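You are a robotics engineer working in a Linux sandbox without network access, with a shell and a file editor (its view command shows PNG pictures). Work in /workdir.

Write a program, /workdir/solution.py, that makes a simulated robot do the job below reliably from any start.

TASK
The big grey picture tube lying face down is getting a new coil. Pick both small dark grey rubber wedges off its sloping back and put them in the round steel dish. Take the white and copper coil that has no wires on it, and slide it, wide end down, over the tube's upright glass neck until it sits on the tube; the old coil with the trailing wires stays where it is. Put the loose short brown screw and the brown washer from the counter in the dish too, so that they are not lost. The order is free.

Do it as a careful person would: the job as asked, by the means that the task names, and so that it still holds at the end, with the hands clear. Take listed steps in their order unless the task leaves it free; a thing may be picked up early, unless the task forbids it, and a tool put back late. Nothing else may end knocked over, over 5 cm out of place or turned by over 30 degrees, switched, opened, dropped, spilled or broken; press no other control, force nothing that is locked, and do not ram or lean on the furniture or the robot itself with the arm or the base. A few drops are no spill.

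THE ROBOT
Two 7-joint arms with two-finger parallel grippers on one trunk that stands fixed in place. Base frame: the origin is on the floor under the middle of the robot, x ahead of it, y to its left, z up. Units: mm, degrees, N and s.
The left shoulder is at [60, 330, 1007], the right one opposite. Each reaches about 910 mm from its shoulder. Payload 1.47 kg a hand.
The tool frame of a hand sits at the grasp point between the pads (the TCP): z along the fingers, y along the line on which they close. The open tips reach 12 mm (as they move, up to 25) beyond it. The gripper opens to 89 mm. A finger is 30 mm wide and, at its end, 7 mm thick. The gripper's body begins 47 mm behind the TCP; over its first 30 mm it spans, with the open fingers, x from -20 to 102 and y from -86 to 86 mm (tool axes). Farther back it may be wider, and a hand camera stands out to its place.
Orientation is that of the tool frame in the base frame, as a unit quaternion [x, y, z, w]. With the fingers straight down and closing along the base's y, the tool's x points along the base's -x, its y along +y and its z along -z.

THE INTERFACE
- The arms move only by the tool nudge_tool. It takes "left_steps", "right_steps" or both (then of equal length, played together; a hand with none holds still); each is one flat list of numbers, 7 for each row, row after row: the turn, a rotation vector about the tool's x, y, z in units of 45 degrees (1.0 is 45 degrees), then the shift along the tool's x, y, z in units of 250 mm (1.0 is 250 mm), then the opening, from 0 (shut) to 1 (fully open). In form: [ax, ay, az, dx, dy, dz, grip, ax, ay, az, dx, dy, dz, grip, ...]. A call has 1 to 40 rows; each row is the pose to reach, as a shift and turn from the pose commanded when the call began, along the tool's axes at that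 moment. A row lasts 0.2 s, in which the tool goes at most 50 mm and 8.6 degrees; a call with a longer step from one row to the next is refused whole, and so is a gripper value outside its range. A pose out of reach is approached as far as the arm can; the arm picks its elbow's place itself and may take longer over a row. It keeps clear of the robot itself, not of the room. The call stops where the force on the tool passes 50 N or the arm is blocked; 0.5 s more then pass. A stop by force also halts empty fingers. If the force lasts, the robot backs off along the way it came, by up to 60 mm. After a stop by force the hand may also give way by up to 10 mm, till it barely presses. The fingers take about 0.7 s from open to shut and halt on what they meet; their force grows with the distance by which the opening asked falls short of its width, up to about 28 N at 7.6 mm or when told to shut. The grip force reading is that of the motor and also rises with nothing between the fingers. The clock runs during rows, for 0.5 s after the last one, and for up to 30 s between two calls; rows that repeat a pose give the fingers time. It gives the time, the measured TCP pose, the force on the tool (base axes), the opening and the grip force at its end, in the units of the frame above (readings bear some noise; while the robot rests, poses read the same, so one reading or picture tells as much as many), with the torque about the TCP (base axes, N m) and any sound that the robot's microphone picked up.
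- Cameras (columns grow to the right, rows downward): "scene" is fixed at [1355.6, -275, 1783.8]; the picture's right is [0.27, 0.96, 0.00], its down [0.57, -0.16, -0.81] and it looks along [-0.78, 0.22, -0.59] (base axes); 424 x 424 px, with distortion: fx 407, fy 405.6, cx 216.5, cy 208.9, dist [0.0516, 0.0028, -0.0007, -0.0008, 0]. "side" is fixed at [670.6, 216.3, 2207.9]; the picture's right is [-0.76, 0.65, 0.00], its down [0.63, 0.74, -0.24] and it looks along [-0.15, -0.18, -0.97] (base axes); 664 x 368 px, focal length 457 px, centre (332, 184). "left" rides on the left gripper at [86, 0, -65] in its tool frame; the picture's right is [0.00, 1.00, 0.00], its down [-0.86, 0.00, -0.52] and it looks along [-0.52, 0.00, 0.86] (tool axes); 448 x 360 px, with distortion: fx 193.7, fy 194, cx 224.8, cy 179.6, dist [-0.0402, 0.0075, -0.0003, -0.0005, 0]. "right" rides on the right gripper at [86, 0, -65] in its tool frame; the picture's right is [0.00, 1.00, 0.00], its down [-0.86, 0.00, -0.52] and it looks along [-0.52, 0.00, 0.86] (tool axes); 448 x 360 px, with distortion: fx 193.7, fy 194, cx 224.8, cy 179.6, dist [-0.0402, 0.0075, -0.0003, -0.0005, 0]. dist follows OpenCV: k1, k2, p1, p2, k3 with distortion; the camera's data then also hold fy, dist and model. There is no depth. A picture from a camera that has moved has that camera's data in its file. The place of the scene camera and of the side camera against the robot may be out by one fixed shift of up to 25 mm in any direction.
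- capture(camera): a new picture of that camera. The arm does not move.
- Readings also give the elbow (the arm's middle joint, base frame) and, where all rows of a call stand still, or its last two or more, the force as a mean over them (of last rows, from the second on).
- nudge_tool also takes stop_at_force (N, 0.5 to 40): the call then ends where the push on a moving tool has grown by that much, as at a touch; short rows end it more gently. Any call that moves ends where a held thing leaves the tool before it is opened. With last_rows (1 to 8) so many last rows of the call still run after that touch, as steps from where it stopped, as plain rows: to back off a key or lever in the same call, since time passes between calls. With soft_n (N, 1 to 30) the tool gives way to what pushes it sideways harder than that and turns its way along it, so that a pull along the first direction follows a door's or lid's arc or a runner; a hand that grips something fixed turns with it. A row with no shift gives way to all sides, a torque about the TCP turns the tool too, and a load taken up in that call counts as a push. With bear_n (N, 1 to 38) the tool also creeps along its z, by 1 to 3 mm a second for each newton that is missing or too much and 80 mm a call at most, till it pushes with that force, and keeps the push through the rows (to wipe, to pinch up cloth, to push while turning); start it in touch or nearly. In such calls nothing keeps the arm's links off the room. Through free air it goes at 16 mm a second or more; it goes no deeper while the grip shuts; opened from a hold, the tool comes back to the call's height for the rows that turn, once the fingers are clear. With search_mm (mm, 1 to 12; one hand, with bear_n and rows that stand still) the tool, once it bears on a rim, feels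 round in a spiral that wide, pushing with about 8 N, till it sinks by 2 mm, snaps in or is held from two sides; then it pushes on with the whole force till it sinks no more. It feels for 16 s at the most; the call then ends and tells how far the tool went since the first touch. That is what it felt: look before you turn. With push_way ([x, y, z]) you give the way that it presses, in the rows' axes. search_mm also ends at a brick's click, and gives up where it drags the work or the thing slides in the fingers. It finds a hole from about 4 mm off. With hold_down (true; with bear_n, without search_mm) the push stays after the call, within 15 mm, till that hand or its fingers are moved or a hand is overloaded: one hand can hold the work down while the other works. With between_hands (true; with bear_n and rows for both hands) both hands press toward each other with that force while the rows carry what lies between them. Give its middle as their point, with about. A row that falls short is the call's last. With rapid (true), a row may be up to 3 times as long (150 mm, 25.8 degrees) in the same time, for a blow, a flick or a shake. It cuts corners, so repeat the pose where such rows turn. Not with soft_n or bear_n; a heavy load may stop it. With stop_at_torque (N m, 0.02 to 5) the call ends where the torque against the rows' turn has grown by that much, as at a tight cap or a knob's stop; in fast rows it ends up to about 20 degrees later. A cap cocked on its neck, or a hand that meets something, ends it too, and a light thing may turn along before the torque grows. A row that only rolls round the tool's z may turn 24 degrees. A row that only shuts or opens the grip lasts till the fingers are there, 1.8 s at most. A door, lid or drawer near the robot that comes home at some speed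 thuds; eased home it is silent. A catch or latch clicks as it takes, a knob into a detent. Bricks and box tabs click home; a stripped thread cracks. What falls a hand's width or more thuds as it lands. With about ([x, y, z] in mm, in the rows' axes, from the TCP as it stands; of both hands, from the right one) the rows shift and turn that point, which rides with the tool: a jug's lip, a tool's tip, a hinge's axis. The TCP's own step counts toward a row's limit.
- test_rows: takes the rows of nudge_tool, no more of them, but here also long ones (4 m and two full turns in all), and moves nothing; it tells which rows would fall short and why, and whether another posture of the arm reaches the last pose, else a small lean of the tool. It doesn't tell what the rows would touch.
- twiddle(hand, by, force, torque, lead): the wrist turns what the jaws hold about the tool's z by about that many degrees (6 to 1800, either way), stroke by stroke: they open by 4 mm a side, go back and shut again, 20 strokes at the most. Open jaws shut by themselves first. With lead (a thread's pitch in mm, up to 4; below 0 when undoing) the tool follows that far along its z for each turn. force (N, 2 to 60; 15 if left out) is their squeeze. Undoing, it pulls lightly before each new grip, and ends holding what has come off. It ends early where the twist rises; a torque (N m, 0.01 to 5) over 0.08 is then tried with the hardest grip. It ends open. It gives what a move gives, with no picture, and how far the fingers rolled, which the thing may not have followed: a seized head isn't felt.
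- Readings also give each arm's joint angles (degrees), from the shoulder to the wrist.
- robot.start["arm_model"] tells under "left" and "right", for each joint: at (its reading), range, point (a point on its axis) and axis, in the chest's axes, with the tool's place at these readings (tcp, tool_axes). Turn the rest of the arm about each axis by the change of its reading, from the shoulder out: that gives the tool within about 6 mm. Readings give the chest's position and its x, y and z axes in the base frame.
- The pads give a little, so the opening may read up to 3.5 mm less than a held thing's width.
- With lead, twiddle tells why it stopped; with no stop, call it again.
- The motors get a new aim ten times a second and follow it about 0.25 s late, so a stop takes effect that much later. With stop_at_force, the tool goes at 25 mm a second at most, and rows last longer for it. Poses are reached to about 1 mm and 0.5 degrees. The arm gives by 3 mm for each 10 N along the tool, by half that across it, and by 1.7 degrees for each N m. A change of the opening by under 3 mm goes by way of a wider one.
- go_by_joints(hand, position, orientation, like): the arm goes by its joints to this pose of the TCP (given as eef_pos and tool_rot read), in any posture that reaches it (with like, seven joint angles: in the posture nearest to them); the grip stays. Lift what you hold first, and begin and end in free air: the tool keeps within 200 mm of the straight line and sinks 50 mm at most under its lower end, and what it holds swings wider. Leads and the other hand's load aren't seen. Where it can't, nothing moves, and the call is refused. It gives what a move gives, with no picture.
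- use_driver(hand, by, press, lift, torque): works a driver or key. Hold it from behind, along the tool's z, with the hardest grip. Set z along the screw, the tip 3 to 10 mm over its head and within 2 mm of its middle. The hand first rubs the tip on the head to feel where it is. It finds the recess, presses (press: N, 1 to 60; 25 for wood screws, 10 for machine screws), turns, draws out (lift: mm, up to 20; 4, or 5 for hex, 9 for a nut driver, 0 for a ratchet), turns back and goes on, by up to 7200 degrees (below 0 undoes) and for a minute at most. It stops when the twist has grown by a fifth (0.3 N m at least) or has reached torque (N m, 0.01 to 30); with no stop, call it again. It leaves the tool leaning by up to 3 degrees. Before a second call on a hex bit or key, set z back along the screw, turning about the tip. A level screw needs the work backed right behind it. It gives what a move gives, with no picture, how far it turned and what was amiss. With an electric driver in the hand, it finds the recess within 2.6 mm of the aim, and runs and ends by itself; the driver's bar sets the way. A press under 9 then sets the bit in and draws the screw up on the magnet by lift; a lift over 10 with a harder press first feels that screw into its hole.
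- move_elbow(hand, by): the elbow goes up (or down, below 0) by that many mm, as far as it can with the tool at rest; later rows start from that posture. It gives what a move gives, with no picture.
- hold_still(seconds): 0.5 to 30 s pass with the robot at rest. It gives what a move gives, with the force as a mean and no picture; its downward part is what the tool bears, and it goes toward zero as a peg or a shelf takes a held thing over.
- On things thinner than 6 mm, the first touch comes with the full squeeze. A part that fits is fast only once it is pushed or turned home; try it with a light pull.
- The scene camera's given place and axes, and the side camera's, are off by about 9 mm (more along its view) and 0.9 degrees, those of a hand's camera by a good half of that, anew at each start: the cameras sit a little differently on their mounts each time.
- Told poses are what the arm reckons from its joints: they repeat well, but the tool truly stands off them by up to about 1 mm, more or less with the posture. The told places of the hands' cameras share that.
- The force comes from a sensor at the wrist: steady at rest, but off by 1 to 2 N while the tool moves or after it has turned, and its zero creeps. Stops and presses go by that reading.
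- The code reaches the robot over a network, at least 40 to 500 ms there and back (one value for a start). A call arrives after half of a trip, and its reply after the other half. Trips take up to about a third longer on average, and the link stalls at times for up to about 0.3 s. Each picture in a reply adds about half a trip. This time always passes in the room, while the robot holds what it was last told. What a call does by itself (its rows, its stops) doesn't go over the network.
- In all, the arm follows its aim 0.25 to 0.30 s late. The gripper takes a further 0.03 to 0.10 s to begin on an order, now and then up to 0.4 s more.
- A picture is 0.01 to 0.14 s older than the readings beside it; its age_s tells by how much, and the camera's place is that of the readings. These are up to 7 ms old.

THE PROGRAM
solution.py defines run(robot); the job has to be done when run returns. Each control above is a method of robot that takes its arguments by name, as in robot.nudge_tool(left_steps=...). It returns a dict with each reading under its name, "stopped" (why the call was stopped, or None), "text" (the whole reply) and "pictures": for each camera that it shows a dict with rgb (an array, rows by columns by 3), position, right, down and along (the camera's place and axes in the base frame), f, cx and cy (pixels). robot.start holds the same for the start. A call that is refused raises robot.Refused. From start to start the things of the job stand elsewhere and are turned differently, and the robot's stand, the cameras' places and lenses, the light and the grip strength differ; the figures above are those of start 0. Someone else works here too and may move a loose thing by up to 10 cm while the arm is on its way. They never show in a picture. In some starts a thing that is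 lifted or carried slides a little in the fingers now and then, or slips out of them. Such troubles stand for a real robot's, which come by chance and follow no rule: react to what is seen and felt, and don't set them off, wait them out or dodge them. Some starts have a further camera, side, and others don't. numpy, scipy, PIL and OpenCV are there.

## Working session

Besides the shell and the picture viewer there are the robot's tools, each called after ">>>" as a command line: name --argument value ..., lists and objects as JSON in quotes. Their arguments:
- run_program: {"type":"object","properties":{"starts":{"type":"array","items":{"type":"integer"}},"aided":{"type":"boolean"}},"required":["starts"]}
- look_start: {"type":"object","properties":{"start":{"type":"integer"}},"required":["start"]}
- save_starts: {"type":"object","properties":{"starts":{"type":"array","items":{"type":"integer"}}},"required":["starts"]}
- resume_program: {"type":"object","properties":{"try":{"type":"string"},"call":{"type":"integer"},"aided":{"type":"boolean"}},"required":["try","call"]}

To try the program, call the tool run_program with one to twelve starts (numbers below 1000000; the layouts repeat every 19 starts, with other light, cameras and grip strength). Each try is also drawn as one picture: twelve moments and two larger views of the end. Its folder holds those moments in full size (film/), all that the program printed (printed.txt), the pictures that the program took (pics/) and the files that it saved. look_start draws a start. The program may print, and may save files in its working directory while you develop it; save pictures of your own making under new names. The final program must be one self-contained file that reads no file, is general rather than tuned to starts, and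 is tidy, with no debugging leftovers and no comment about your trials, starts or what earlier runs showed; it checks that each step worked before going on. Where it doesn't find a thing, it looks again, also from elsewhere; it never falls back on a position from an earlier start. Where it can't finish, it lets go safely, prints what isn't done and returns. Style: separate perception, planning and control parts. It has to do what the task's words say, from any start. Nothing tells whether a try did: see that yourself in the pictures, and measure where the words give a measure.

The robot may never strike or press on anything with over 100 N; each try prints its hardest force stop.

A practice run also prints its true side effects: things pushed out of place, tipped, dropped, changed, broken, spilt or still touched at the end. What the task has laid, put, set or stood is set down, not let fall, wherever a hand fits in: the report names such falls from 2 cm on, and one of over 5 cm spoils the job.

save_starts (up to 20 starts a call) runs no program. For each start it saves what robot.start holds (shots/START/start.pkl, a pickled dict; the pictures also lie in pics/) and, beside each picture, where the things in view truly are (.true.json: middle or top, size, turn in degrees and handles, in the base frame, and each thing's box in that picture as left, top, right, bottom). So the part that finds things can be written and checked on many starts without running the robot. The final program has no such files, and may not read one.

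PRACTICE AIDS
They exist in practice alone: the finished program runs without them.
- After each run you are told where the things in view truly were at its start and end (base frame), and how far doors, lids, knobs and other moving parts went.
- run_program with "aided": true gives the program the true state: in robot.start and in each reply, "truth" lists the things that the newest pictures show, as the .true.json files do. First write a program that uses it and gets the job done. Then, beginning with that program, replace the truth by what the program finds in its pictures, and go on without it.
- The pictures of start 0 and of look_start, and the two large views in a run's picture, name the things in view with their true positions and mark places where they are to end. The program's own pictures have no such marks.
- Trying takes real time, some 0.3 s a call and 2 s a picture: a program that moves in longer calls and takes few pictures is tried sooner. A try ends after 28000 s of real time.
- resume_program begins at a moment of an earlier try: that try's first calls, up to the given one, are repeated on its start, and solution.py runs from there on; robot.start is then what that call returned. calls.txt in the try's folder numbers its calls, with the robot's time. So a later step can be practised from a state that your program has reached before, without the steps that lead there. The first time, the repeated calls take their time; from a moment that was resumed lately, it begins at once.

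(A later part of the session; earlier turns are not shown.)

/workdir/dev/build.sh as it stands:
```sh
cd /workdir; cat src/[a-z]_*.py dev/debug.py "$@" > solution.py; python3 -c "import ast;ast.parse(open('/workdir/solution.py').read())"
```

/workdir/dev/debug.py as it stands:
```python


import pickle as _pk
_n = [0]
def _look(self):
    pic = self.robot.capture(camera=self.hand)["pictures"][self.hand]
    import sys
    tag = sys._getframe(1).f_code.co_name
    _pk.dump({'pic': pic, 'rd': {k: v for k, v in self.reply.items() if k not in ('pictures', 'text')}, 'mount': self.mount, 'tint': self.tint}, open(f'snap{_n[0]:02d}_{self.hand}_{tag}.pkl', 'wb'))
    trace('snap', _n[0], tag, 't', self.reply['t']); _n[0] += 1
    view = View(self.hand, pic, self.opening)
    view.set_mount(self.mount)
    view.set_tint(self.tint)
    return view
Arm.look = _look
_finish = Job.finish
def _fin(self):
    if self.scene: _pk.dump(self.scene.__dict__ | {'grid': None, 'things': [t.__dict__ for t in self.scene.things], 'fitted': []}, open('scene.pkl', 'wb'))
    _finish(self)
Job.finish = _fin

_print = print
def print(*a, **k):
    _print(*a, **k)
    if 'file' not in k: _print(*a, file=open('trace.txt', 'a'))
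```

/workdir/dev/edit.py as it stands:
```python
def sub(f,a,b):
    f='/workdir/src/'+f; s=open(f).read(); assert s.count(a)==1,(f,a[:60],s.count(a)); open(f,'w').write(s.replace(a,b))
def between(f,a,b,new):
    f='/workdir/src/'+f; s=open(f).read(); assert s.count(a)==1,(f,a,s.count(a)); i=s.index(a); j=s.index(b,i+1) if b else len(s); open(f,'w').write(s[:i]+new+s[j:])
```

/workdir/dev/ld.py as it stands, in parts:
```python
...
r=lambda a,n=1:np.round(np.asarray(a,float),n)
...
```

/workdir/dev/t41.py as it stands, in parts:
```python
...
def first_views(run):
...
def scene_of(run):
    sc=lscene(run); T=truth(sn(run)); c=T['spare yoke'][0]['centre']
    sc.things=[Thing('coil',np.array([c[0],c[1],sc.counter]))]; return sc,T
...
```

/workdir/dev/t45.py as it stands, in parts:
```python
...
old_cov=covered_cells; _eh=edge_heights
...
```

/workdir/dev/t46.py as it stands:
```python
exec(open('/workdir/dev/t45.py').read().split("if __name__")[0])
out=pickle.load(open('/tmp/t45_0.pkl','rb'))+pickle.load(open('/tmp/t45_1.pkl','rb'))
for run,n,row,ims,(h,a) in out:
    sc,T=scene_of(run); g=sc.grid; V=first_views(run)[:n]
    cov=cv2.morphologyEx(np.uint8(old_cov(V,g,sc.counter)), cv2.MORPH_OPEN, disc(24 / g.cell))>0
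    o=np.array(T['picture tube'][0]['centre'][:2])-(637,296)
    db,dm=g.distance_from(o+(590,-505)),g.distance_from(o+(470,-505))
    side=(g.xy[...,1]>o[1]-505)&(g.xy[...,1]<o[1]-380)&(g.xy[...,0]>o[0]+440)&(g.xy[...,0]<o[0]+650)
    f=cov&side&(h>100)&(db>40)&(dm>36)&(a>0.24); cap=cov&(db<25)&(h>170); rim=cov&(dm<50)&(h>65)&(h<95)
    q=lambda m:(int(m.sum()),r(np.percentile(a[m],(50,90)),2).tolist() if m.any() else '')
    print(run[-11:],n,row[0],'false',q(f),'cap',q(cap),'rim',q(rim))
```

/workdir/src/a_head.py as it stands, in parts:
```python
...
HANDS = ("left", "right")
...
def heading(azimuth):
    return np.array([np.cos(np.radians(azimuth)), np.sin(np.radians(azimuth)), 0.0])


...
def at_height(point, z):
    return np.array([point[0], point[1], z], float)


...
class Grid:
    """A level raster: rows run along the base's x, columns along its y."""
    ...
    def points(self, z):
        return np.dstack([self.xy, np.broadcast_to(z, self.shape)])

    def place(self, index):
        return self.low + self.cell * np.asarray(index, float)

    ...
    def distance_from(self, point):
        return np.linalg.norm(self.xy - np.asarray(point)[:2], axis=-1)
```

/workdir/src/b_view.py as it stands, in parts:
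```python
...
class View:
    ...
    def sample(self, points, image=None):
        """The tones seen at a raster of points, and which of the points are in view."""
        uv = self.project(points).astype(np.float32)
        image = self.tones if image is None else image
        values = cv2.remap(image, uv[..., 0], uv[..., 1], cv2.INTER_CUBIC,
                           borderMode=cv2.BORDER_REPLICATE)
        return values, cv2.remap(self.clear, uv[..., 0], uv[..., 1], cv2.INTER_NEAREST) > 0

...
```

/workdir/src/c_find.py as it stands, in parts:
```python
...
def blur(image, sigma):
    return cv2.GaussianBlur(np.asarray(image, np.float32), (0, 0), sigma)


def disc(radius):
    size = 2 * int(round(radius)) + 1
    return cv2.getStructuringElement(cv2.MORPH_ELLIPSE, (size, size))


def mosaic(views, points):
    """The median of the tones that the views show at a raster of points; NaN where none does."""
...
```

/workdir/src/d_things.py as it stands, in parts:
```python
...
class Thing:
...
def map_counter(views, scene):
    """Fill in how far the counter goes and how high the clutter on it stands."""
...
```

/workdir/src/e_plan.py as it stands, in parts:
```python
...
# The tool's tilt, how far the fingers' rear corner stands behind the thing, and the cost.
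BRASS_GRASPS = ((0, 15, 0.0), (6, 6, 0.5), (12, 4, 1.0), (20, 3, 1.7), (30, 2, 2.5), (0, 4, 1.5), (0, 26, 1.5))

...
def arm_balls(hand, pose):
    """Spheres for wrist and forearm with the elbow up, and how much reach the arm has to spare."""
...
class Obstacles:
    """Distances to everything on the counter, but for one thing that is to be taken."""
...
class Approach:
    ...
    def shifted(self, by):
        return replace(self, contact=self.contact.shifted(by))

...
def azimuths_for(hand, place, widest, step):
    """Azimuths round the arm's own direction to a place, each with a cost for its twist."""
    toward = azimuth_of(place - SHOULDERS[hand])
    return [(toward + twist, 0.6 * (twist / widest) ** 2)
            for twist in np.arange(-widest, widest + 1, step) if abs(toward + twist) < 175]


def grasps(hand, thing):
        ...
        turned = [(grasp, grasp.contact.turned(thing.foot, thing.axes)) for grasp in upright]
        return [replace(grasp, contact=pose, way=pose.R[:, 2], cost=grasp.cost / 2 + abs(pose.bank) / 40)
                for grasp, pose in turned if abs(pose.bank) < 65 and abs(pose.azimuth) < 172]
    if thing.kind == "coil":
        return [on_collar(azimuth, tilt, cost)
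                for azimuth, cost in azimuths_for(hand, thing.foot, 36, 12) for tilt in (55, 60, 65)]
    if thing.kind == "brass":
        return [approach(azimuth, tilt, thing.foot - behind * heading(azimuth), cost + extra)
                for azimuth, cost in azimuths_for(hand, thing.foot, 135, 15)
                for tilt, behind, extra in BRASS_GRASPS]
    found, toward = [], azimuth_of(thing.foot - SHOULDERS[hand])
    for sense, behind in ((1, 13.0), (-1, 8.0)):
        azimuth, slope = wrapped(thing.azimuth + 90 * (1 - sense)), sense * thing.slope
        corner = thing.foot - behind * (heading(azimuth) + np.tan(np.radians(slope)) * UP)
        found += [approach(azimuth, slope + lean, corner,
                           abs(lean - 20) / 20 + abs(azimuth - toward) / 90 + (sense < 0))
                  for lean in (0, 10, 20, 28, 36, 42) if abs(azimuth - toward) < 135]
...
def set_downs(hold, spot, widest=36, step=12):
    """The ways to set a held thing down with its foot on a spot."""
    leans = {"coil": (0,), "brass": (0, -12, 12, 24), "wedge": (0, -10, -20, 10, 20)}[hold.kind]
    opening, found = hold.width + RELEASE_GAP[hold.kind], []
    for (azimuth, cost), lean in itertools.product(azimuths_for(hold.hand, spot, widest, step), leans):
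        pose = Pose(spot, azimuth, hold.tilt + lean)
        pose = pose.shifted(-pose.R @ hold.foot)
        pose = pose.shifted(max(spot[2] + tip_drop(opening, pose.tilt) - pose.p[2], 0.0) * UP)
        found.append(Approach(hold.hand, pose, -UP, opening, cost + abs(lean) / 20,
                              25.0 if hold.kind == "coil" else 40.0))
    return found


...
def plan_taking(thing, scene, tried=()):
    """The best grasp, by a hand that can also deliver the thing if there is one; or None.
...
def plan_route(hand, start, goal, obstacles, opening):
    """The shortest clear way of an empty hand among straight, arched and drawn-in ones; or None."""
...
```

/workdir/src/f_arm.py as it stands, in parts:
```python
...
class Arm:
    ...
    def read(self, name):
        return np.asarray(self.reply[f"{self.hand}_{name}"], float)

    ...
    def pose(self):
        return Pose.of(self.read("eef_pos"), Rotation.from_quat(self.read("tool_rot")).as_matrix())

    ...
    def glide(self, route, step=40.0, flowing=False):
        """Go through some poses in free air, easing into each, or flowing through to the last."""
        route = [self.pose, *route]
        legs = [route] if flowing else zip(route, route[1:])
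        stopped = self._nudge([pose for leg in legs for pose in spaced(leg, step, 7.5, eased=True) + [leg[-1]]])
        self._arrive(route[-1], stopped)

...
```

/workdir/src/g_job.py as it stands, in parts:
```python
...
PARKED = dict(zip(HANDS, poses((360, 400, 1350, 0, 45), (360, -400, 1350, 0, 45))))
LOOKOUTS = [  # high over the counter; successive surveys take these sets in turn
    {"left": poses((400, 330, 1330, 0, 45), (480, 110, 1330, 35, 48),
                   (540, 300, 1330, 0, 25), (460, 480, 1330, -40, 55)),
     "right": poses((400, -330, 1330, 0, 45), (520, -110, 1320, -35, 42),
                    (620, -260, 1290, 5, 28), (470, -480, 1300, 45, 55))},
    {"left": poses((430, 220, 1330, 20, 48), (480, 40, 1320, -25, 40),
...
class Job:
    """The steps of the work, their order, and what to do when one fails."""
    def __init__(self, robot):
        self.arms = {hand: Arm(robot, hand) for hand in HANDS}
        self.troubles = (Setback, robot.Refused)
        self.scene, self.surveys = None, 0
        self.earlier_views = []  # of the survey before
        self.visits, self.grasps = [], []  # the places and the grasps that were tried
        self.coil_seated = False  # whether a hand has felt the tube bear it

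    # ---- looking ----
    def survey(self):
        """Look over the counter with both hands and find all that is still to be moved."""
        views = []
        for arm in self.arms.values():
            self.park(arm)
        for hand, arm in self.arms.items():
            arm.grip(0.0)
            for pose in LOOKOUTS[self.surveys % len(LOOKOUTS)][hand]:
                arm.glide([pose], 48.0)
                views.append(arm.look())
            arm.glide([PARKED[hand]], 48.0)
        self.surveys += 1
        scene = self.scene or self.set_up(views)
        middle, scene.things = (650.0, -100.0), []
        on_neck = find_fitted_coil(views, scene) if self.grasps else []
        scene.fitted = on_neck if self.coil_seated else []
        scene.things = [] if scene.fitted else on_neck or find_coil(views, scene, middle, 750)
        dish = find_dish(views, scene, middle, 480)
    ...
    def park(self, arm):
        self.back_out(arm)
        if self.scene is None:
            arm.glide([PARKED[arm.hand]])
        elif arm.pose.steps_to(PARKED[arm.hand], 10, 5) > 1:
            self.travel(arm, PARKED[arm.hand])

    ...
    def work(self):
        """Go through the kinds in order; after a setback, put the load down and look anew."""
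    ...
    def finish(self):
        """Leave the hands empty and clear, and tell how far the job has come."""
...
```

```bash
cd /workdir && sed -i '1s/.*/exec(open("\/workdir\/dev\/t45.py").read().rsplit("\\nif __name__",1)[0])/' dev/t46.py && timeout 570 python3 dev/t46.py
```

```text
042_start57 8 (10, 10, 0) false (1, [0.25, 0.25]) cap (142, [0.27, 0.49]) rim (420, [0.39, 0.56])
042_start58 8 (6, 9, 1269) false (37, [0.3, 0.36]) cap (183, [0.31, 0.46]) rim (159, [0.4, 0.54])
042_start58 16 (3, 8, 0) false (4, [0.28, 0.28]) cap (182, [0.31, 0.41]) rim (267, [0.33, 0.5])
042_start59 8 (12, 6, 135) false (10, [0.31, 0.35]) cap (171, [0.31, 0.42]) rim (431, [0.37, 0.49])
042_start60 8 (9, 9, 63) false (10, [0.26, 0.42]) cap (108, [0.36, 0.49]) rim (382, [0.39, 0.54])
032_start22 8 (15, 16, 999) false (35, [0.28, 0.35]) cap (107, [0.39, 0.49]) rim (376, [0.38, 0.55])
032_start22 16 (6, 15, 0) false (0, '') cap (90, [0.32, 0.46]) rim (426, [0.41, 0.57])
032_start42 8 (12, 10, 0) false (0, '') cap (134, [0.28, 0.46]) rim (415, [0.4, 0.54])
032_start43 8 (9, 6, 0) false (9, [0.33, 0.39]) cap (147, [0.29, 0.39]) rim (296, [0.42, 0.56])
032_start44 8 (9, 12, 0) false (0, '') cap (168, [0.29, 0.54]) rim (414, [0.45, 0.62])
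032_start44 16 (12, 9, 0) false (0, '') cap (157, [0.3, 0.52]) rim (383, [0.45, 0.61])
032_start45 8 (21, 10, 126) false (6, [0.26, 0.27]) cap (76, [0.36, 0.47]) rim (363, [0.42, 0.57])
033_start46 8 (20, 12, 0) false (1, [0.28, 0.28]) cap (119, [0.31, 0.5]) rim (399, [0.32, 0.53])
033_start46 16 (20, 3, 0) false (0, '') cap (131, [0.28, 0.52]) rim (422, [0.33, 0.51])
042_start66 8 (6, 9, 99) false (14, [0.25, 0.32]) cap (173, [0.32, 0.48]) rim (335, [0.37, 0.5])
042_start67 8 (6, 12, 279) false (7, [0.28, 0.37]) cap (176, [0.26, 0.49]) rim (224, [0.29, 0.41])
042_start67 16 (15, 8, 0) false (0, '') cap (173, [0.26, 0.48]) rim (311, [0.3, 0.44])
042_start68 8 (13, 12, 369) false (19, [0.3, 0.34]) cap (147, [0.25, 0.36]) rim (341, [0.34, 0.49])
033_start50 8 (10, 4, 144) false (6, [0.29, 0.37]) cap (114, [0.33, 0.47]) rim (460, [0.43, 0.57])
033_start50 16 (8, 4, 0) false (0, '') cap (114, [0.31, 0.48]) rim (465, [0.44, 0.56])
033_start52 8 (15, 10, 0) false (2, [0.25, 0.25]) cap (132, [0.29, 0.51]) rim (430, [0.38, 0.6])
033_start54 8 (30, 9, 396) false (19, [0.28, 0.33]) cap (72, [0.27, 0.39]) rim (385, [0.4, 0.55])
032_start36 8 (18, 9, 0) false (1, [0.24, 0.24]) cap (127, [0.27, 0.37]) rim (192, [0.42, 0.58])
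032_start36 16 (12, 15, 0) false (0, '') cap (155, [0.28, 0.38]) rim (173, [0.4, 0.55])
033_start56 8 (19, 12, 0) false (1, [0.33, 0.33]) cap (91, [0.27, 0.37]) rim (390, [0.42, 0.56])
032_start38 8 (15, 16, 0) false (0, '') cap (170, [0.24, 0.36]) rim (224, [0.38, 0.51])
032_start39 8 (6, 3, 459) false (10, [0.26, 0.28]) cap (173, [0.34, 0.47]) rim (344, [0.36, 0.49])
032_start39 16 (6, 13, 729) false (23, [0.32, 0.37]) cap (180, [0.33, 0.45]) rim (397, [0.32, 0.5])
032_start40 8 (12, 9, 0) false (7, [0.32, 0.38]) cap (162, [0.29, 0.44]) rim (382, [0.43, 0.58])
032_start40 16 (6, 6, 0) false (0, '') cap (169, [0.32, 0.46]) rim (445, [0.41, 0.57])
032_start41 8 (15, 16, 234) false (20, [0.26, 0.29]) cap (155, [0.32, 0.62]) rim (277, [0.41, 0.55])
032_start41 16 (12, 15, 0) false (0, '') cap (150, [0.32, 0.59]) rim (294, [0.41, 0.53])
042_start61 8 (16, 16, 855) false (47, [0.28, 0.43]) cap (115, [0.28, 0.4]) rim (205, [0.38, 0.57])
042_start62 8 (18, 8, 0) false (4, [0.27, 0.29]) cap (141, [0.24, 0.36]) rim (342, [0.38, 0.53])
042_start63 8 (3, 10, 0) false (9, [0.28, 0.31]) cap (187, [0.28, 0.47]) rim (374, [0.4, 0.55])
042_start64 8 (6, 15, 648) false (28, [0.28, 0.34]) cap (102, [0.36, 0.49]) rim (352, [0.41, 0.56])
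042_start65 8 (9, 17, 0) false (10, [0.28, 0.3]) cap (112, [0.34, 0.5]) rim (334, [0.45, 0.59])
032_start46 8 (18, 9, 0) false (1, [0.27, 0.27]) cap (123, [0.3, 0.49]) rim (432, [0.38, 0.57])
032_start46 16 (3, 3, 0) false (0, '') cap (144, [0.28, 0.51]) rim (410, [0.41, 0.58])
033_start47 8 (15, 9, 0) false (5, [0.3, 0.35]) cap (176, [0.27, 0.47]) rim (341, [0.4, 0.54])
033_start48 8 (18, 4, 648) false (16, [0.31, 0.33]) cap (162, [0.26, 0.42]) rim (404, [0.37, 0.52])
033_start48 16 (12, 6, 0) false (0, '') cap (163, [0.27, 0.44]) rim (438, [0.39, 0.52])
033_start49 8 (15, 15, 144) false (10, [0.33, 0.38]) cap (149, [0.26, 0.37]) rim (326, [0.38, 0.52])
033_start49 16 (4, 9, 0) false (5, [0.29, 0.35]) cap (132, [0.3, 0.44]) rim (323, [0.4, 0.54])
033_start51 8 (12, 10, 576) false (27, [0.34, 0.42]) cap (154, [0.29, 0.42]) rim (345, [0.43, 0.55])
033_start53 8 (10, 12, 0) false (0, '') cap (163, [0.27, 0.49]) rim (388, [0.41, 0.54])
033_start55 8 (9, 9, 900) false (27, [0.33, 0.39]) cap (155, [0.3, 0.44]) rim (385, [0.4, 0.53])
033_start37 8 (3, 15, 90) false (0, '') cap (127, [0.3, 0.47]) rim (369, [0.36, 0.53])
033_start37 16 (3, 15, 0) false (0, '') cap (141, [0.27, 0.49]) rim (393, [0.38, 0.55])
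032_start37 8 (15, 13, 144) false (0, '') cap (120, [0.31, 0.46]) rim (355, [0.36, 0.5])
032_start37 16 (4, 12, 0) false (0, '') cap (129, [0.28, 0.47]) rim (394, [0.39, 0.55])
```

```bash
cd /workdir && cat > dev/t47.py <<'E'
exec(open("/workdir/dev/t45.py").read().rsplit("\nif __name__",1)[0])
out=pickle.load(open('/tmp/t45_0.pkl','rb'))+pickle.load(open('/tmp/t45_1.pkl','rb'))
def spread(views,grid,z):
    layers=[]
    for v in views:
        t,s=v.sample(grid.points(z)); layers.append(np.where(s[...,None],t,np.nan))
    L=np.array(layers); m=mosaic(views,grid.points(z))
    d=np.abs(L-m)@np.array([1.,2,2])
    return np.nansum(d,0)/np.maximum(np.isfinite(d).sum(0)-1,1)
for run,n,row,ims,(h,a) in out[int(sys.argv[1])::2]:
    if row[0][2]<100: continue
    sc,T=scene_of(run); g=sc.grid; V=first_views(run)[:n]
    cov=cv2.morphologyEx(np.uint8(old_cov(V,g,sc.counter)), cv2.MORPH_OPEN, disc(24 / g.cell))>0
    sub=Grid(g.low,g.place((110,150)),3.0); s=np.full(g.shape,9.); sl=(slice(0,sub.shape[0]),slice(0,sub.shape[1]))
    for lv_ in np.arange(60,250,5.):
        sp=cv2.erode(blur(spread(V,sub,sc.counter+lv_),0.8),disc(2)); s[sl]=np.where(h[sl]==lv_,sp,s[sl])
    o=np.array(T['picture tube'][0]['centre'][:2])-(637,296)
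    db,dm=g.distance_from(o+(590,-505)),g.distance_from(o+(470,-505))
    side=(g.xy[...,1]>o[1]-505)&(g.xy[...,1]<o[1]-380)&(g.xy[...,0]>o[0]+440)&(g.xy[...,0]<o[0]+650)
    ok=cov&(a>0.24); f=ok&side&(h>100)&(db>40)&(dm>36); cap=ok&(db<25)&(h>170); rim=ok&(dm<50)&(h>65)&(h<95)
    q=lambda m:(int(m.sum()),r(np.percentile(s[m],(10,50,90)),2).tolist() if m.any() else '')
    print(run[-11:],n,row[0],'false',q(f),'cap',q(cap),'rim',q(rim),flush=True)
E
(timeout 500 python3 dev/t47.py 0 > /tmp/a0.txt 2>&1 &) ; timeout 500 python3 dev/t47.py 1 > /tmp/a1.txt 2>&1; sleep 25; cat /tmp/a0.txt /tmp/a1.txt
```

```text
033_start50 8 (10, 4, 144) false (6, [0.34, 0.51, 0.56]) cap (104, [0.28, 0.35, 1.05]) rim (420, [0.07, 0.13, 0.25])
032_start39 8 (6, 3, 459) false (10, [0.36, 0.42, 0.52]) cap (148, [0.37, 0.55, 0.73]) rim (300, [0.1, 0.16, 0.26])
032_start41 8 (15, 16, 234) false (20, [0.55, 0.75, 0.82]) cap (118, [0.24, 0.47, 0.96]) rim (251, [0.1, 0.14, 0.19])
042_start61 8 (16, 16, 855) false (47, [0.19, 0.27, 0.64]) cap (71, [0.32, 0.54, 0.75]) rim (169, [0.13, 0.17, 0.29])
033_start48 8 (18, 4, 648) false (16, [0.22, 0.25, 0.3]) cap (91, [0.23, 0.46, 0.86]) rim (355, [0.06, 0.11, 0.18])
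033_start49 8 (15, 15, 144) false (10, [0.49, 0.52, 0.56]) cap (89, [0.36, 0.6, 1.01]) rim (250, [0.1, 0.14, 0.22])
033_start51 8 (12, 10, 576) false (27, [0.45, 0.49, 0.58]) cap (110, [0.25, 0.36, 0.7]) rim (308, [0.05, 0.11, 0.17])
033_start55 8 (9, 9, 900) false (27, [0.32, 0.44, 0.47]) cap (111, [0.38, 0.5, 0.79]) rim (353, [0.07, 0.14, 0.22])
042_start58 8 (6, 9, 1269) false (37, [0.29, 0.33, 0.41]) cap (146, [0.3, 0.51, 0.72]) rim (140, [0.14, 0.17, 0.21])
042_start59 8 (12, 6, 135) false (10, [0.29, 0.41, 0.55]) cap (126, [0.38, 0.48, 0.74]) rim (379, [0.08, 0.16, 0.28])
032_start22 8 (15, 16, 999) false (35, [0.37, 0.49, 0.64]) cap (98, [0.25, 0.3, 0.57]) rim (290, [0.1, 0.14, 0.23])
032_start45 8 (21, 10, 126) false (6, [0.56, 0.65, 0.65]) cap (68, [0.28, 0.39, 0.61]) rim (313, [0.09, 0.11, 0.19])
042_start67 8 (6, 12, 279) false (7, [0.19, 0.55, 0.61]) cap (103, [0.24, 0.4, 0.94]) rim (178, [0.11, 0.21, 0.32])
042_start68 8 (13, 12, 369) false (19, [0.34, 0.41, 0.44]) cap (81, [0.24, 0.31, 0.6]) rim (254, [0.11, 0.17, 0.33])
033_start54 8 (30, 9, 396) false (19, [0.48, 0.5, 0.59]) cap (47, [0.18, 0.36, 1.22]) rim (329, [0.06, 0.11, 0.18])
032_start39 16 (6, 13, 729) false (23, [0.22, 0.26, 0.35]) cap (149, [0.34, 0.45, 0.63]) rim (267, [0.08, 0.13, 0.21])
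042_start64 8 (6, 15, 648) false (28, [0.41, 0.49, 0.62]) cap (88, [0.18, 0.27, 0.5]) rim (313, [0.09, 0.12, 0.2])
032_start37 8 (15, 13, 144) false (0, '') cap (97, [0.22, 0.36, 0.97]) rim (300, [0.09, 0.13, 0.24])
```

```bash
cd /workdir && python3 - <<'E'
exec(open('dev/edit.py').read())
sub('g_job.py','''        views = []
        for arm in self.arms.values():
            self.park(arm)
''','''        views, aside = [], (0.0, 35.0, -35.0)[self.surveys // len(LOOKOUTS) % 3] * heading(90)
        for arm in self.arms.values():
            self.park(arm)
''')
sub('g_job.py','''                arm.glide([pose], 48.0)
                views''','''                arm.glide([pose.shifted(aside)], 48.0)
                views''')
sub('g_job.py','# high over the counter; successive surveys take these sets in turn','# high over the counter; surveys take these sets in turn, later ones a little aside')
sub('e_plan.py','''BRASS_GRASPS = ((0, 15, 0.0), (6, 6, 0.5), (12, 4, 1.0), (20, 3, 1.7), (30, 2, 2.5), (0, 4, 1.5), (0, 26, 1.5))''',
'''BRASS_GRASPS = ((0, 15, 0.0), (0, 4, 1.5), (0, 26, 1.5), (6, 6, 0.5), (12, 4, 1.0), (20, 3, 1.7),
                (30, 2, 2.5), (40, 1.5, 4.5))''')
sub('e_plan.py','azimuths_for(hand, thing.foot, 135, 15)','azimuths_for(hand, thing.foot, 135, 9)')
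sub('e_plan.py','"brass": (0, -12, 12, 24)','"brass": (0, -12, 12, -24, 24)')
E
cat > dev/t48.py <<'E'
exec(open('/workdir/dev/t41.py').read().split("if __name__")[0])
for run,n in (('032_start39',16),('042_start58',8),('033_start53',8),('033_start52',8),('042_start61',8),('042_start57',8)):
    run='/workdir/runs/'+run; V=first_views(run); sc,T=scene_of(run); map_counter(V[:n],sc)
    sc.things=[Thing('brass',at_height(T[n][0]['centre'],sc.counter)) for n in ('tube screw','tube washer')]
    t=time.time(); res=[plan_taking(t,sc) for t in sc.things]
    print(run[-12:],[g and (g.hand,round(g.contact.azimuth),g.contact.tilt,round(float(g.cost),1), bool(plan_route(g.hand,PARKED[g.hand],g.far,Obstacles(sc),46.))) for g in res],round(time.time()-t,1))
for hand in HANDS:
  print(hand,[[round(arm_balls(hand,p.shifted(np.array([0,y,0])))[1]) for y in (-35,0,35)] for L in LOOKOUTS for p in L[hand]])
E
python3 dev/t48.py
```

```text
/032_start39 [('right', -90, 40, 7.3, True), ('right', -127, 30, 3.4, True)] 1.0
/042_start58 [('right', -63, 40, 4.9, True), ('right', -91, 40, 4.7, True)] 1.0
/033_start53 [('right', -1, 0, 0.0, True), ('right', -46, 30, 4.3, True)] 0.8
/033_start52 [('right', -2, 0, 0.0, True), ('right', -36, 30, 2.7, True)] 0.9
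/042_start61 [('right', 1, 0, 0.0, True), ('right', 16, 0, 1.9, True)] 1.7
/042_start57 [('right', -11, 0, 0.0, True), ('right', 110, 0, 1.0, True)] 0.8
left [[188, 191, 188], [35, 53, 69], [47, 49, 50], [114, 99, 82], [130, 142, 153], [92, 106, 118], [38, 46, 53], [81, 73, 64]]
right [[188, 191, 188], [47, 31, 14], [49, 47, 43], [90, 108, 124], [142, 152, 162], [87, 90, 90], [57, 48, 37], [161, 163, 162]]
```

```bash
cd /workdir && cat > dev/x8.py <<'E'


BRASS_GRASPS = ((40, 1.5, 0.0),)
WANTED = {"wedge": 0, "coil": 0, "brass": 2}


def run(robot):
    job = Job(robot)
    job.surveys = 2 + int(robot.start["right_eef_pos"][0] * 10) % 4
    print("lookouts", job.surveys)
    job.work()
    job.finish()
E
sh dev/build.sh dev/x8.py
```

```text
(no output)
```

>>> run_program --starts '[58,53,57,64,59,60]'

```text
start 58: the program ran to its end; ended at 132 s after 59 calls; force stops 0; side effects: none; picture: runs/043_start58/film.png
truly, at the start (base frame, mm): rubber wedge middle [523.0, 327.0, 1050.0], turned 163.0 degrees; steel parts dish middle [521.0, -96.0, 921.0], turned 86.0 degrees; rubber wedge middle [576.0, 216.0, 1052.0], turned -112.0 degrees; spare yoke middle [786.0, -89.0, 955.0], turned 146.0 degrees; picture tube middle [637.0, 296.0, 1066.0], turned -90.0 degrees; tube screw middle [484.0, -394.0, 911.0], turned 101.0 degrees; tube washer middle [564.0, -422.0, 901.0], turned 97.0 degrees; lid middle [590.0, -505.0, 1110.0], turned -90.0 degrees; enamel mug middle [470.0, -505.0, 940.0], turned -180.0 degrees; water bottle middle [590.0, -505.0, 1006.0], turned -90.0 degrees; kettle lid middle [478.0, -655.0, 1037.0], turned 180.0 degrees; degaussing lead middle [675.0, 333.0, 1006.0]; stove kettle middle [495.0, -655.0,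 1012.0], turned 180.0 degrees
truly, at the end (base frame, mm): rubber wedge middle [523.0, 327.0, 1050.0], turned 163.0 degrees; steel parts dish middle [521.0, -96.0, 921.0], turned 86.0 degrees; rubber wedge middle [576.0, 216.0, 1052.0], turned -112.0 degrees; spare yoke middle [786.0, -89.0, 955.0], turned 146.0 degrees; picture tube middle [637.0, 296.0, 1066.0], turned -90.0 degrees; tube screw middle [545.0, -84.0, 925.0], turned -151.0 degrees; tube washer middle [498.0, -109.0, 915.0], turned 161.0 degrees; lid middle [590.0, -505.0, 1110.0], turned -90.0 degrees; kettle lid middle [478.0, -655.0, 1037.0], turned 180.0 degrees; water bottle middle [590.0, -505.0, 1006.0], turned -90.0 degrees; enamel mug middle [470.0, -505.0, 940.0], turned -180.0 degrees
truly, parts that move: kitchen scale tare button slides from 0 (shut) to 2 (open) mm: -0 at the start, -0 to -0 on the way, -0 at the end
lookouts 3
Done: the coil sits on the tube; the wedges, the screw and the washer are in the dish.

start 53: the program ran to its end; ended at 443 s after 241 calls; force stops 0; side effects: none; picture: runs/043_start53/film.png
truly, at the start (base frame, mm): rubber wedge middle [573.0, 277.0, 1050.0], turned 163.0 degrees; steel parts dish middle [510.0, -124.0, 921.0], turned -178.0 degrees; rubber wedge middle [626.0, 166.0, 1052.0], turned -112.0 degrees; spare yoke middle [721.0, -106.0, 955.0], turned -74.0 degrees; picture tube middle [687.0, 246.0, 1066.0], turned -90.0 degrees; tube screw middle [543.0, -339.0, 911.0], turned -136.0 degrees; tube washer middle [499.0, -479.0, 901.0], turned -178.0 degrees; degaussing lead middle [725.0, 283.0, 1006.0]; lid middle [640.0, -555.0, 1110.0], turned -90.0 degrees; enamel mug middle [520.0, -555.0, 940.0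], turned -180.0 degrees
truly, at the end (base frame, mm): rubber wedge middle [573.0, 277.0, 1050.0], turned 163.0 degrees; steel parts dish middle [510.0, -124.0, 921.0], turned -178.0 degrees; rubber wedge middle [626.0, 166.0, 1052.0], turned -112.0 degrees; spare yoke middle [721.0, -106.0, 955.0], turned -74.0 degrees; picture tube middle [687.0, 246.0, 1066.0], turned -90.0 degrees; tube screw middle [489.0, -134.0, 925.0], turned -111.0 degrees; tube washer middle [528.0, -483.0, 901.0], turned 179.0 degrees; lid middle [640.0, -555.0, 1110.0], turned -90.0 degrees
truly, parts that move: kitchen scale tare button slides from 0 (shut) to 2 (open) mm: -0 at the start, -0 to -0 on the way, -0 at the end
lookouts 2
Setback: no hand can get at the screw or washer.
Setback: the fingers did not close on the screw or washer.
Setback: the fingers did not close on the screw or washer.
Setback: the fingers did not close on the screw or washer.
Setback: no hand can get at the screw or washer.
Setback: the fingers did not close on the screw or washer.
Setback: the fingers did not close on the screw or washer.
Setback: no hand can get at the screw or washer.
Not in place: 1 x screw or washer.

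start 57: the program ran to its end; ended at 139 s after 67 calls; force stops 0; side effects: none; picture: runs/043_start57/film.png
truly, at the start (base frame, mm): rubber wedge middle [573.0, 277.0, 1050.0], turned 163.0 degrees; steel parts dish middle [619.0, -139.0, 921.0], turned -92.0 degrees; rubber wedge middle [626.0, 166.0, 1052.0], turned -112.0 degrees; spare yoke middle [817.0, -90.0, 955.0], turned -86.0 degrees; picture tube middle [687.0, 246.0, 1066.0], turned -90.0 degrees; tube screw middle [636.0, -439.0, 911.0], turned -169.0 degrees; tube washer middle [483.0, -455.0, 901.0], turned -43.0 degrees; lid middle [640.0, -555.0, 1110.0], turned -90.0 degrees; enamel mug middle [520.0, -555.0, 940.0], turned -180.0 degrees
truly, at the end (base frame, mm): rubber wedge middle [573.0, 277.0, 1050.0], turned 163.0 degrees; steel parts dish middle [619.0, -139.0, 921.0], turned -91.0 degrees; rubber wedge middle [626.0, 166.0, 1052.0], turned -112.0 degrees; spare yoke middle [817.0, -90.0, 955.0], turned -86.0 degrees; picture tube middle [687.0, 246.0, 1066.0], turned -90.0 degrees; tube screw middle [609.0, -128.0, 925.0], turned -127.0 degrees; tube washer middle [644.0, -124.0, 915.0], turned 28.0 degrees; lid middle [640.0, -555.0, 1110.0], turned -90.0 degrees
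truly, parts that move: kitchen scale tare button slides from 0 (shut) to 2 (open) mm: -0 at the start, -0 to -0 on the way, -0 at the end
lookouts 4
Done: the coil sits on the tube; the wedges, the screw and the washer are in the dish.

start 64: the program ran to its end; ended at 120 s after 59 calls; force stops 0; side effects: none; picture: runs/043_start64/film.png
truly, at the start (base frame, mm): rubber wedge middle [623.0, 227.0, 1050.0], turned 163.0 degrees; steel parts dish middle [626.0, -190.0, 921.0], turned 79.0 degrees; rubber wedge middle [676.0, 116.0, 1052.0], turned -112.0 degrees; spare yoke middle [876.0, -162.0, 955.0], turned -145.0 degrees; picture tube middle [737.0, 196.0, 1066.0], turned -90.0 degrees; tube screw middle [540.0, -478.0, 911.0], turned -77.0 degrees; tube washer middle [605.0, -412.0, 901.0], turned 101.0 degrees
truly, at the end (base frame, mm): rubber wedge middle [623.0, 227.0, 1050.0], turned 163.0 degrees; steel parts dish middle [626.0, -190.0, 921.0], turned 79.0 degrees; rubber wedge middle [676.0, 116.0, 1052.0], turned -112.0 degrees; spare yoke middle [876.0, -162.0, 955.0], turned -145.0 degrees; picture tube middle [737.0, 196.0, 1066.0], turned -90.0 degrees; tube screw middle [599.0, -192.0, 925.0], turned -58.0 degrees; tube washer middle [643.0, -191.0, 915.0], turned 123.0 degrees
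truly, parts that move: kitchen scale tare button slides from 0 (shut) to 2 (open) mm: -0 at the start, -0 to -0 on the way, -0 at the end
lookouts 5
Done: the coil sits on the tube; the wedges, the screw and the washer are in the dish.

start 59: the program ran to its end; ended at 290 s after 132 calls; force stops 0; side effects: none; picture: runs/043_start59/film.png
truly, at the start (base frame, mm): rubber wedge middle [573.0, 377.0, 1050.0], turned 163.0 degrees; steel parts dish middle [501.0, -1.0, 921.0], turned 178.0 degrees; rubber wedge middle [626.0, 266.0, 1052.0], turned -112.0 degrees; spare yoke middle [721.0, -131.0, 955.0], turned 35.0 degrees; picture tube middle [687.0, 346.0, 1066.0], turned -90.0 degrees; tube screw middle [672.0, -336.0, 911.0], turned -118.0 degrees; tube washer middle [575.0, -213.0, 901.0], turned 46.0 degrees; lid middle [640.0, -455.0, 1110.0], turned -90.0 degrees; enamel mug middle [520.0, -455.0, 940.0], turned -180.0 degrees; kettle lid middle [528.0, -605.0, 1037.0], turned 180.0 degrees; water bottle middle [640.0, -455.0, 1006.0], turned -90.0 degrees; stove kettle middle [545.0, -605.0, 1012.0], turned 180.0 degrees
truly, at the end (base frame, mm): rubber wedge middle [573.0, 377.0, 1050.0], turned 163.0 degrees; steel parts dish middle [501.0, -1.0, 921.0], turned 178.0 degrees; rubber wedge middle [626.0, 266.0, 1052.0], turned -112.0 degrees; spare yoke middle [721.0, -131.0, 955.0], turned 35.0 degrees; picture tube middle [687.0, 346.0, 1066.0], turned -90.0 degrees; tube screw middle [525.0, 11.0, 925.0], turned -70.0 degrees; tube washer middle [478.0, 10.0, 915.0], turned 58.0 degrees; lid middle [640.0, -455.0, 1110.0], turned -90.0 degrees; kettle lid middle [528.0, -605.0, 1037.0], turned 180.0 degrees
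truly, parts that move: kitchen scale tare button slides from 0 (shut) to 2 (open) mm: -0 at the start, -0 to -0 on the way, -0 at the end
lookouts 3
Setback: the screw or washer is not to be seen in the dish.
Setback: no screw or washer is in sight.
Setback: no screw or washer is in sight.
Done: the coil sits on the tube; the wedges, the screw and the washer are in the dish.

start 60: the program ran to its end; ended at 131 s after 59 calls; force stops 0; side effects: none; picture: runs/043_start60/film.png
truly, at the start (base frame, mm): rubber wedge middle [623.0, 227.0, 1050.0], turned 163.0 degrees; steel parts dish middle [586.0, -299.0, 921.0], turned 67.0 degrees; rubber wedge middle [676.0, 116.0, 1052.0], turned -112.0 degrees; spare yoke middle [893.0, -213.0, 955.0], turned 108.0 degrees; picture tube middle [737.0, 196.0, 1066.0], turned -90.0 degrees; tube screw middle [572.0, -479.0, 911.0], turned -106.0 degrees; tube washer middle [700.0, -313.0, 901.0], turned 69.0 degrees
truly, at the end (base frame, mm): rubber wedge middle [623.0, 227.0, 1050.0], turned 163.0 degrees; steel parts dish middle [586.0, -299.0, 921.0], turned 67.0 degrees; rubber wedge middle [676.0, 116.0, 1052.0], turned -112.0 degrees; spare yoke middle [893.0, -213.0, 955.0], turned 108.0 degrees; picture tube middle [737.0, 196.0, 1066.0], turned -90.0 degrees; tube screw middle [583.0, -328.0, 925.0], turned -91.0 degrees; tube washer middle [558.0, -301.0, 915.0], turned 80.0 degrees
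truly, parts that move: kitchen scale tare button slides from 0 (shut) to 2 (open) mm: -0 at the start, -0 to -0 on the way, -0 at the end
lookouts 4
Done: the coil sits on the tube; the wedges, the screw and the washer are in the dish.
```

```bash
cd /workdir; grep -v "^snap" runs/043_start53/trace.txt | cut -c1-120 | grep -v "^   [lr] .* 0.0 \[" | grep -v "^spot \[ *[2389]" | sed -n '1,110p'; echo ======; grep -v "^   [lr] .* 0.0 \[" runs/043_start59/trace.txt | cut -c1-120 | grep -E "count|store|held|Setb|touch|snap.*(store|closely)|dish"
```

```text
lookouts 2
   l [ 360.6  400.2 1350.5] 0 45 88.9 [0.  0.6 1.6] 
   r [ 360.  -400.3 1349.8] 0 45 88.9 [0.2 1.  0.7] 
counter 900.72 neck [ 660.1  250.1 1231.2]
coil [ 720.6 -104.3 1008.7] 0.78
dish [ 510.1 -121.8] 0.62
spot [ 499.  -475.5] 549.0 [25.5 24. ] 0.48 1.0
spot [ 543.  -338.1] 328.5 [18.  19.5] 0.46 1.0
survey [('coil', [721.0, -104.0, 899.0]), ('brass', [499.0, -476.0, 899.0]), ('brass', [543.0, -338.0, 899.0])] {'wedge'
Setback: no hand can get at the screw or washer.
coil [ 720.8 -104.4 1008.7] 0.81
dish [ 510.2 -121.8] 0.63
spot [ 499.9 -475.9] 546.75 [24.4 25.5] 0.48 1.0
spot [ 543.3 -337.5] 342.0 [19.5 19.5] 0.48 1.0
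survey [('coil', [721.0, -104.0, 899.0]), ('brass', [500.0, -476.0, 899.0]), ('brass', [543.0, -337.0, 899.0])] {'wedge'
grasp brass right [ 538.4 -337.4  926.6] -0.89 40 0.0
   r [ 458.1 -336.2 1022.9] -1 40 46.1 [0.5 1.  1.1] 
spot [ 543.7 -338.9] 364.5 [19.5 19.5] 0.62 1.0
   r [ 515.  -338.9  954. ] -1 40 46.1 [ 0.  -0.1 -0.1] 
spot [ 542.  -339.6] 411.75 [22.3 21.2] 0.62 1.0
   r [ 514.9 -339.   954. ] -1 40 46.1 [-0.1 -0.1  0.1] 
   r [ 536.7 -340.1  927.8] -1 40 46.1 [ 0.   0.2 -0.1] stopped in row 15 (right hand): the force on the tool changed by
touch True -1.15
held 20.5
   r [ 536.8 -339.9  981.3] -1 40 20.5 [ 0.2  0.  -0.2] 
store [ 483.2 -136.8  941.8] 24.54 40.0 -1.0
   r [ 483.5 -136.5  981.9] 24 40 20.5 [ 0.1  0.3 -0.3] 
dish [ 510.  -121.2] 0.71
   r [ 483.5 -136.4  981.9] 24 40 20.5 [ 0.   0.2 -0.1] 
   r [ 483.  -136.1  942.8] 24 40 20.5 [ 0.1 -0.2  0.2] stopped in row 16 (right hand): the force on the tool changed by
touch True -1.02
   r [ 430.7 -160.8 1050.6] 25 40 29.2 [ 0.2  0.1 -0.2] 
dish [ 510.  -123.3] 0.69
count wedge 0 0 0
count brass 359 359 1
grasp brass right [ 497.  -471.9  926.6] -54.35 40 0.05
   r [ 448.8 -405.7 1023.7] -55 40 46.4 [-0.1 -0.5 -0.1] 
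spot [ 498.7 -477.8] 591.75 [27.  25.5] 0.54 1.0
   r [ 483.2 -454.6  954.6] -54 40 46.4 [ 0.   0.  -0.2] 
spot [ 498.  -477.7] 582.75 [23.3 28.6] 0.52 1.0
   r [ 481.2 -455.8  953.3] -54 40 46.4 [ 0.1 -0.1 -0.1] 
   r [ 494.9 -472.5  927.5] -54 40 46.4 [-0.2  0.1  0. ] stopped in row 14 (right hand): the force on the tool changed b
touch True -1.37
held 0.0
Setback: the fingers did not close on the screw or washer.
   r [ 447.7 -407.5 1019.8] -54 40 46.1 [-0.6  0.1 -0.2] 
   r [ 359.9 -401.6 1349.6] 0 45 46.1 [-0.2  0.6  0.2] 
fitted [  3.6   2.  -67. ] 0.2
coil [ 721.  -104.3 1008.7] 0.78
dish [ 510.2 -121.6] 0.62
spot [ 504.8 -479.2] 535.5 [24. 24.] 0.48 1.0
survey [('coil', [721.0, -104.0, 899.0]), ('brass', [505.0, -479.0, 899.0])] {'wedge': [], 'brass': [359.0]}
grasp brass right [ 502.6 -474.8  926.6] -63.54 40 0.07
   r [ 465.8 -401.5 1022.9] -63 40 46.1 [-0.6  0.4  0.3] 
spot [ 504.3 -480.7] 580.5 [25.5 25.5] 0.5 1.0
   r [ 490.9 -455.5  953.8] -63 40 46.1 [ 0.3 -0.1 -0.3] 
spot [ 503.4 -480.8] 562.5 [24.4 27.6] 0.52 1.0
   r [ 491.  -455.3  954. ] -63 40 46.1 [ 0.2 -0.1 -0.5] 
   r [ 501.9 -476.3  927.7] -64 40 46.1 [ 0.5 -0.4  0.3] stopped in row 15 (right hand): the force on the tool changed b
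touch True -0.7
held 0.0
Setback: the fingers did not close on the screw or washer.
   r [ 464.3 -405.  1020.4] -63 40 46.1 [-0.4 -0.2 -0.1] 
   r [ 360.8 -401.1 1350.1] 0 45 46.1 [0.2 0.4 0.1] 
fitted [  0.4  -4.4 -67. ] 0.15
coil [ 720.7 -104.5 1008.7] 0.81
dish [ 509.8 -121.7] 0.62
spot [ 508.2 -481. ] 535.5 [24.  25.5] 0.46 1.0
survey [('coil', [721.0, -104.0, 899.0]), ('brass', [508.0, -481.0, 899.0])] {'wedge': [], 'brass': [359.0]}
grasp brass right [ 506.  -476.6  926.6] -63.62 40 0.88
   r [ 468.6 -405.5 1022.9] -64 40 45.7 [ 0.4 -0.1  0.2] 
spot [ 507.9 -482.4] 573.75 [25.5 25.5] 0.51 1.0
   r [ 495.  -456.8  954. ] -64 40 45.7 [-0.3 -0.1 -0.3] 
spot [ 507.4 -482.5] 567.0 [25.5 25.5] 0.53 1.0
   r [ 495.5 -457.6  953.9] -64 40 45.7 [-0.3  0.3 -0.1] 
   r [ 505.1 -477.7  927.7] -64 40 45.7 [ 0.  -0.2  0.2] stopped in row 15 (right hand): the force on the tool changed b
touch True -1.06
held 0.0
Setback: the fingers did not close on the screw or washer.
   r [ 468.4 -407.  1019.7] -64 40 46.1 [0.1 0.1 0.1] 
   r [ 361.8 -399.7 1350.4] 0 45 46.1 [-0.1  0.4  0.2] 
fitted [  5.2  -0.8 -68.5] 0.16
coil [ 720.8 -104.3 1008.7] 0.8
dish [ 509.9 -121.7] 0.62
spot [ 505.7 -486.1] 528.75 [24.  25.5] 0.47 1.0
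survey [('coil', [721.0, -104.0, 899.0]), ('brass', [506.0, -486.0, 899.0])] {'wedge': [], 'brass': [359.0]}
Setback: no hand can get at the screw or washer.
fitted [  3.7  -2.7 -68.5] 0.13
coil [ 720.8 -104.5 1008.7] 0.8
dish [ 510.3 -121.9] 0.63
spot [ 505.8 -486.3] 517.5 [23.3 24.4] 0.46 1.0
survey [('coil', [721.0, -104.0, 899.0]), ('brass', [506.0, -486.0, 899.0])] {'wedge': [], 'brass': [359.0]}
grasp brass right [ 503.  -482.2  926.6] -55.31 40 2.52
   r [ 456.8 -414.7 1023.3] -55 40 45.7 [-0.4 -0.1  0. ] 
spot [ 505.2 -488.1] 573.75 [24. 27.] 0.49 1.0
   r [ 489.  -465.4  954.8] -56 40 45.7 [0.7 0.3 0.3] 
spot [ 504.  -487.9] 598.5 [24.4 29.7] 0.53 1.0
   r [ 487.4 -464.5  953.7] -55 40 45.7 [ 0.4  0.4 -0.1] 
   r [ 500.8 -483.3  927.8] -55 40 45.7 [-0.1 -0.1  0.3] stopped in row 14 (right hand): the force on the tool changed b
touch True -1.37
held 0.0
Setback: the fingers did not close on the screw or washer.
   r [ 455.  -417.4 1020.3] -55 40 46.1 [ 0.1 -0.3  0. ] 
   r [ 360.6 -398.7 1350. ] -1 45 46.1 [0.  0.2 0.3] 
fitted [ -1.   -3.9 -65.5] 0.13
coil [ 720.9 -104.3 1008.7] 0.79
dish [ 509.8 -121.8] 0.62
spot [ 512.  -483.7] 537.75 [24.  25.5] 0.46 1.0
survey [('coil', [721.0, -104.0, 899.0]), ('brass', [512.0, -484.0, 899.0])] {'wedge': [], 'brass': [359.0]}
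grasp brass right [ 509.9 -479.3  926.6] -63.78 40 3.24
======
counter 899.71 neck [ 659.4  348.7 1231. ]
dish [500.1  -1.2] 0.62
touch True -0.16
held 25.9
store [473.7  14.7 941.3] -37.31 40.0 -0.97
snap 10 store t 77.2
dish [497.6  -4.5] 0.67
touch True -2.04
snap 11 store t 86.7
dish [501.2  -2. ] 0.67
count wedge 0 0 0
count brass 579 579 1
touch True -0.78
held 20.3
store [519.8   8.1 941.5] 36.33 40.0 -0.97
snap 14 store t 119.4
dish [499.3  -3.2] 0.75
touch True -1.27
snap 15 store t 129.0
dish [499.5  -3.9] 0.75
count wedge 155 155 0
count brass 360 -219 0
Setback: the screw or washer is not to be seen in the dish.
dish [500.3  -1.4] 0.58
snap 24 look_closely t 181.5
dish [501.   -2.4] 0.62
count wedge 0 0 0
count brass 589 10 0
Setback: no screw or washer is in sight.
dish [500.   -1.4] 0.61
snap 33 look_closely t 232.5
dish [502.3  -1.1] 0.66
count wedge 0 0 0
count brass 692 113 0
Setback: no screw or washer is in sight.
dish [500.1  -1.2] 0.59
snap 42 look_closely t 284.7
dish [501.4  -2.9] 0.71
count wedge 0 0 0
count brass 964 385 1
Done: the coil sits on the tube; the wedges, the screw and the washer are in the dish.
```

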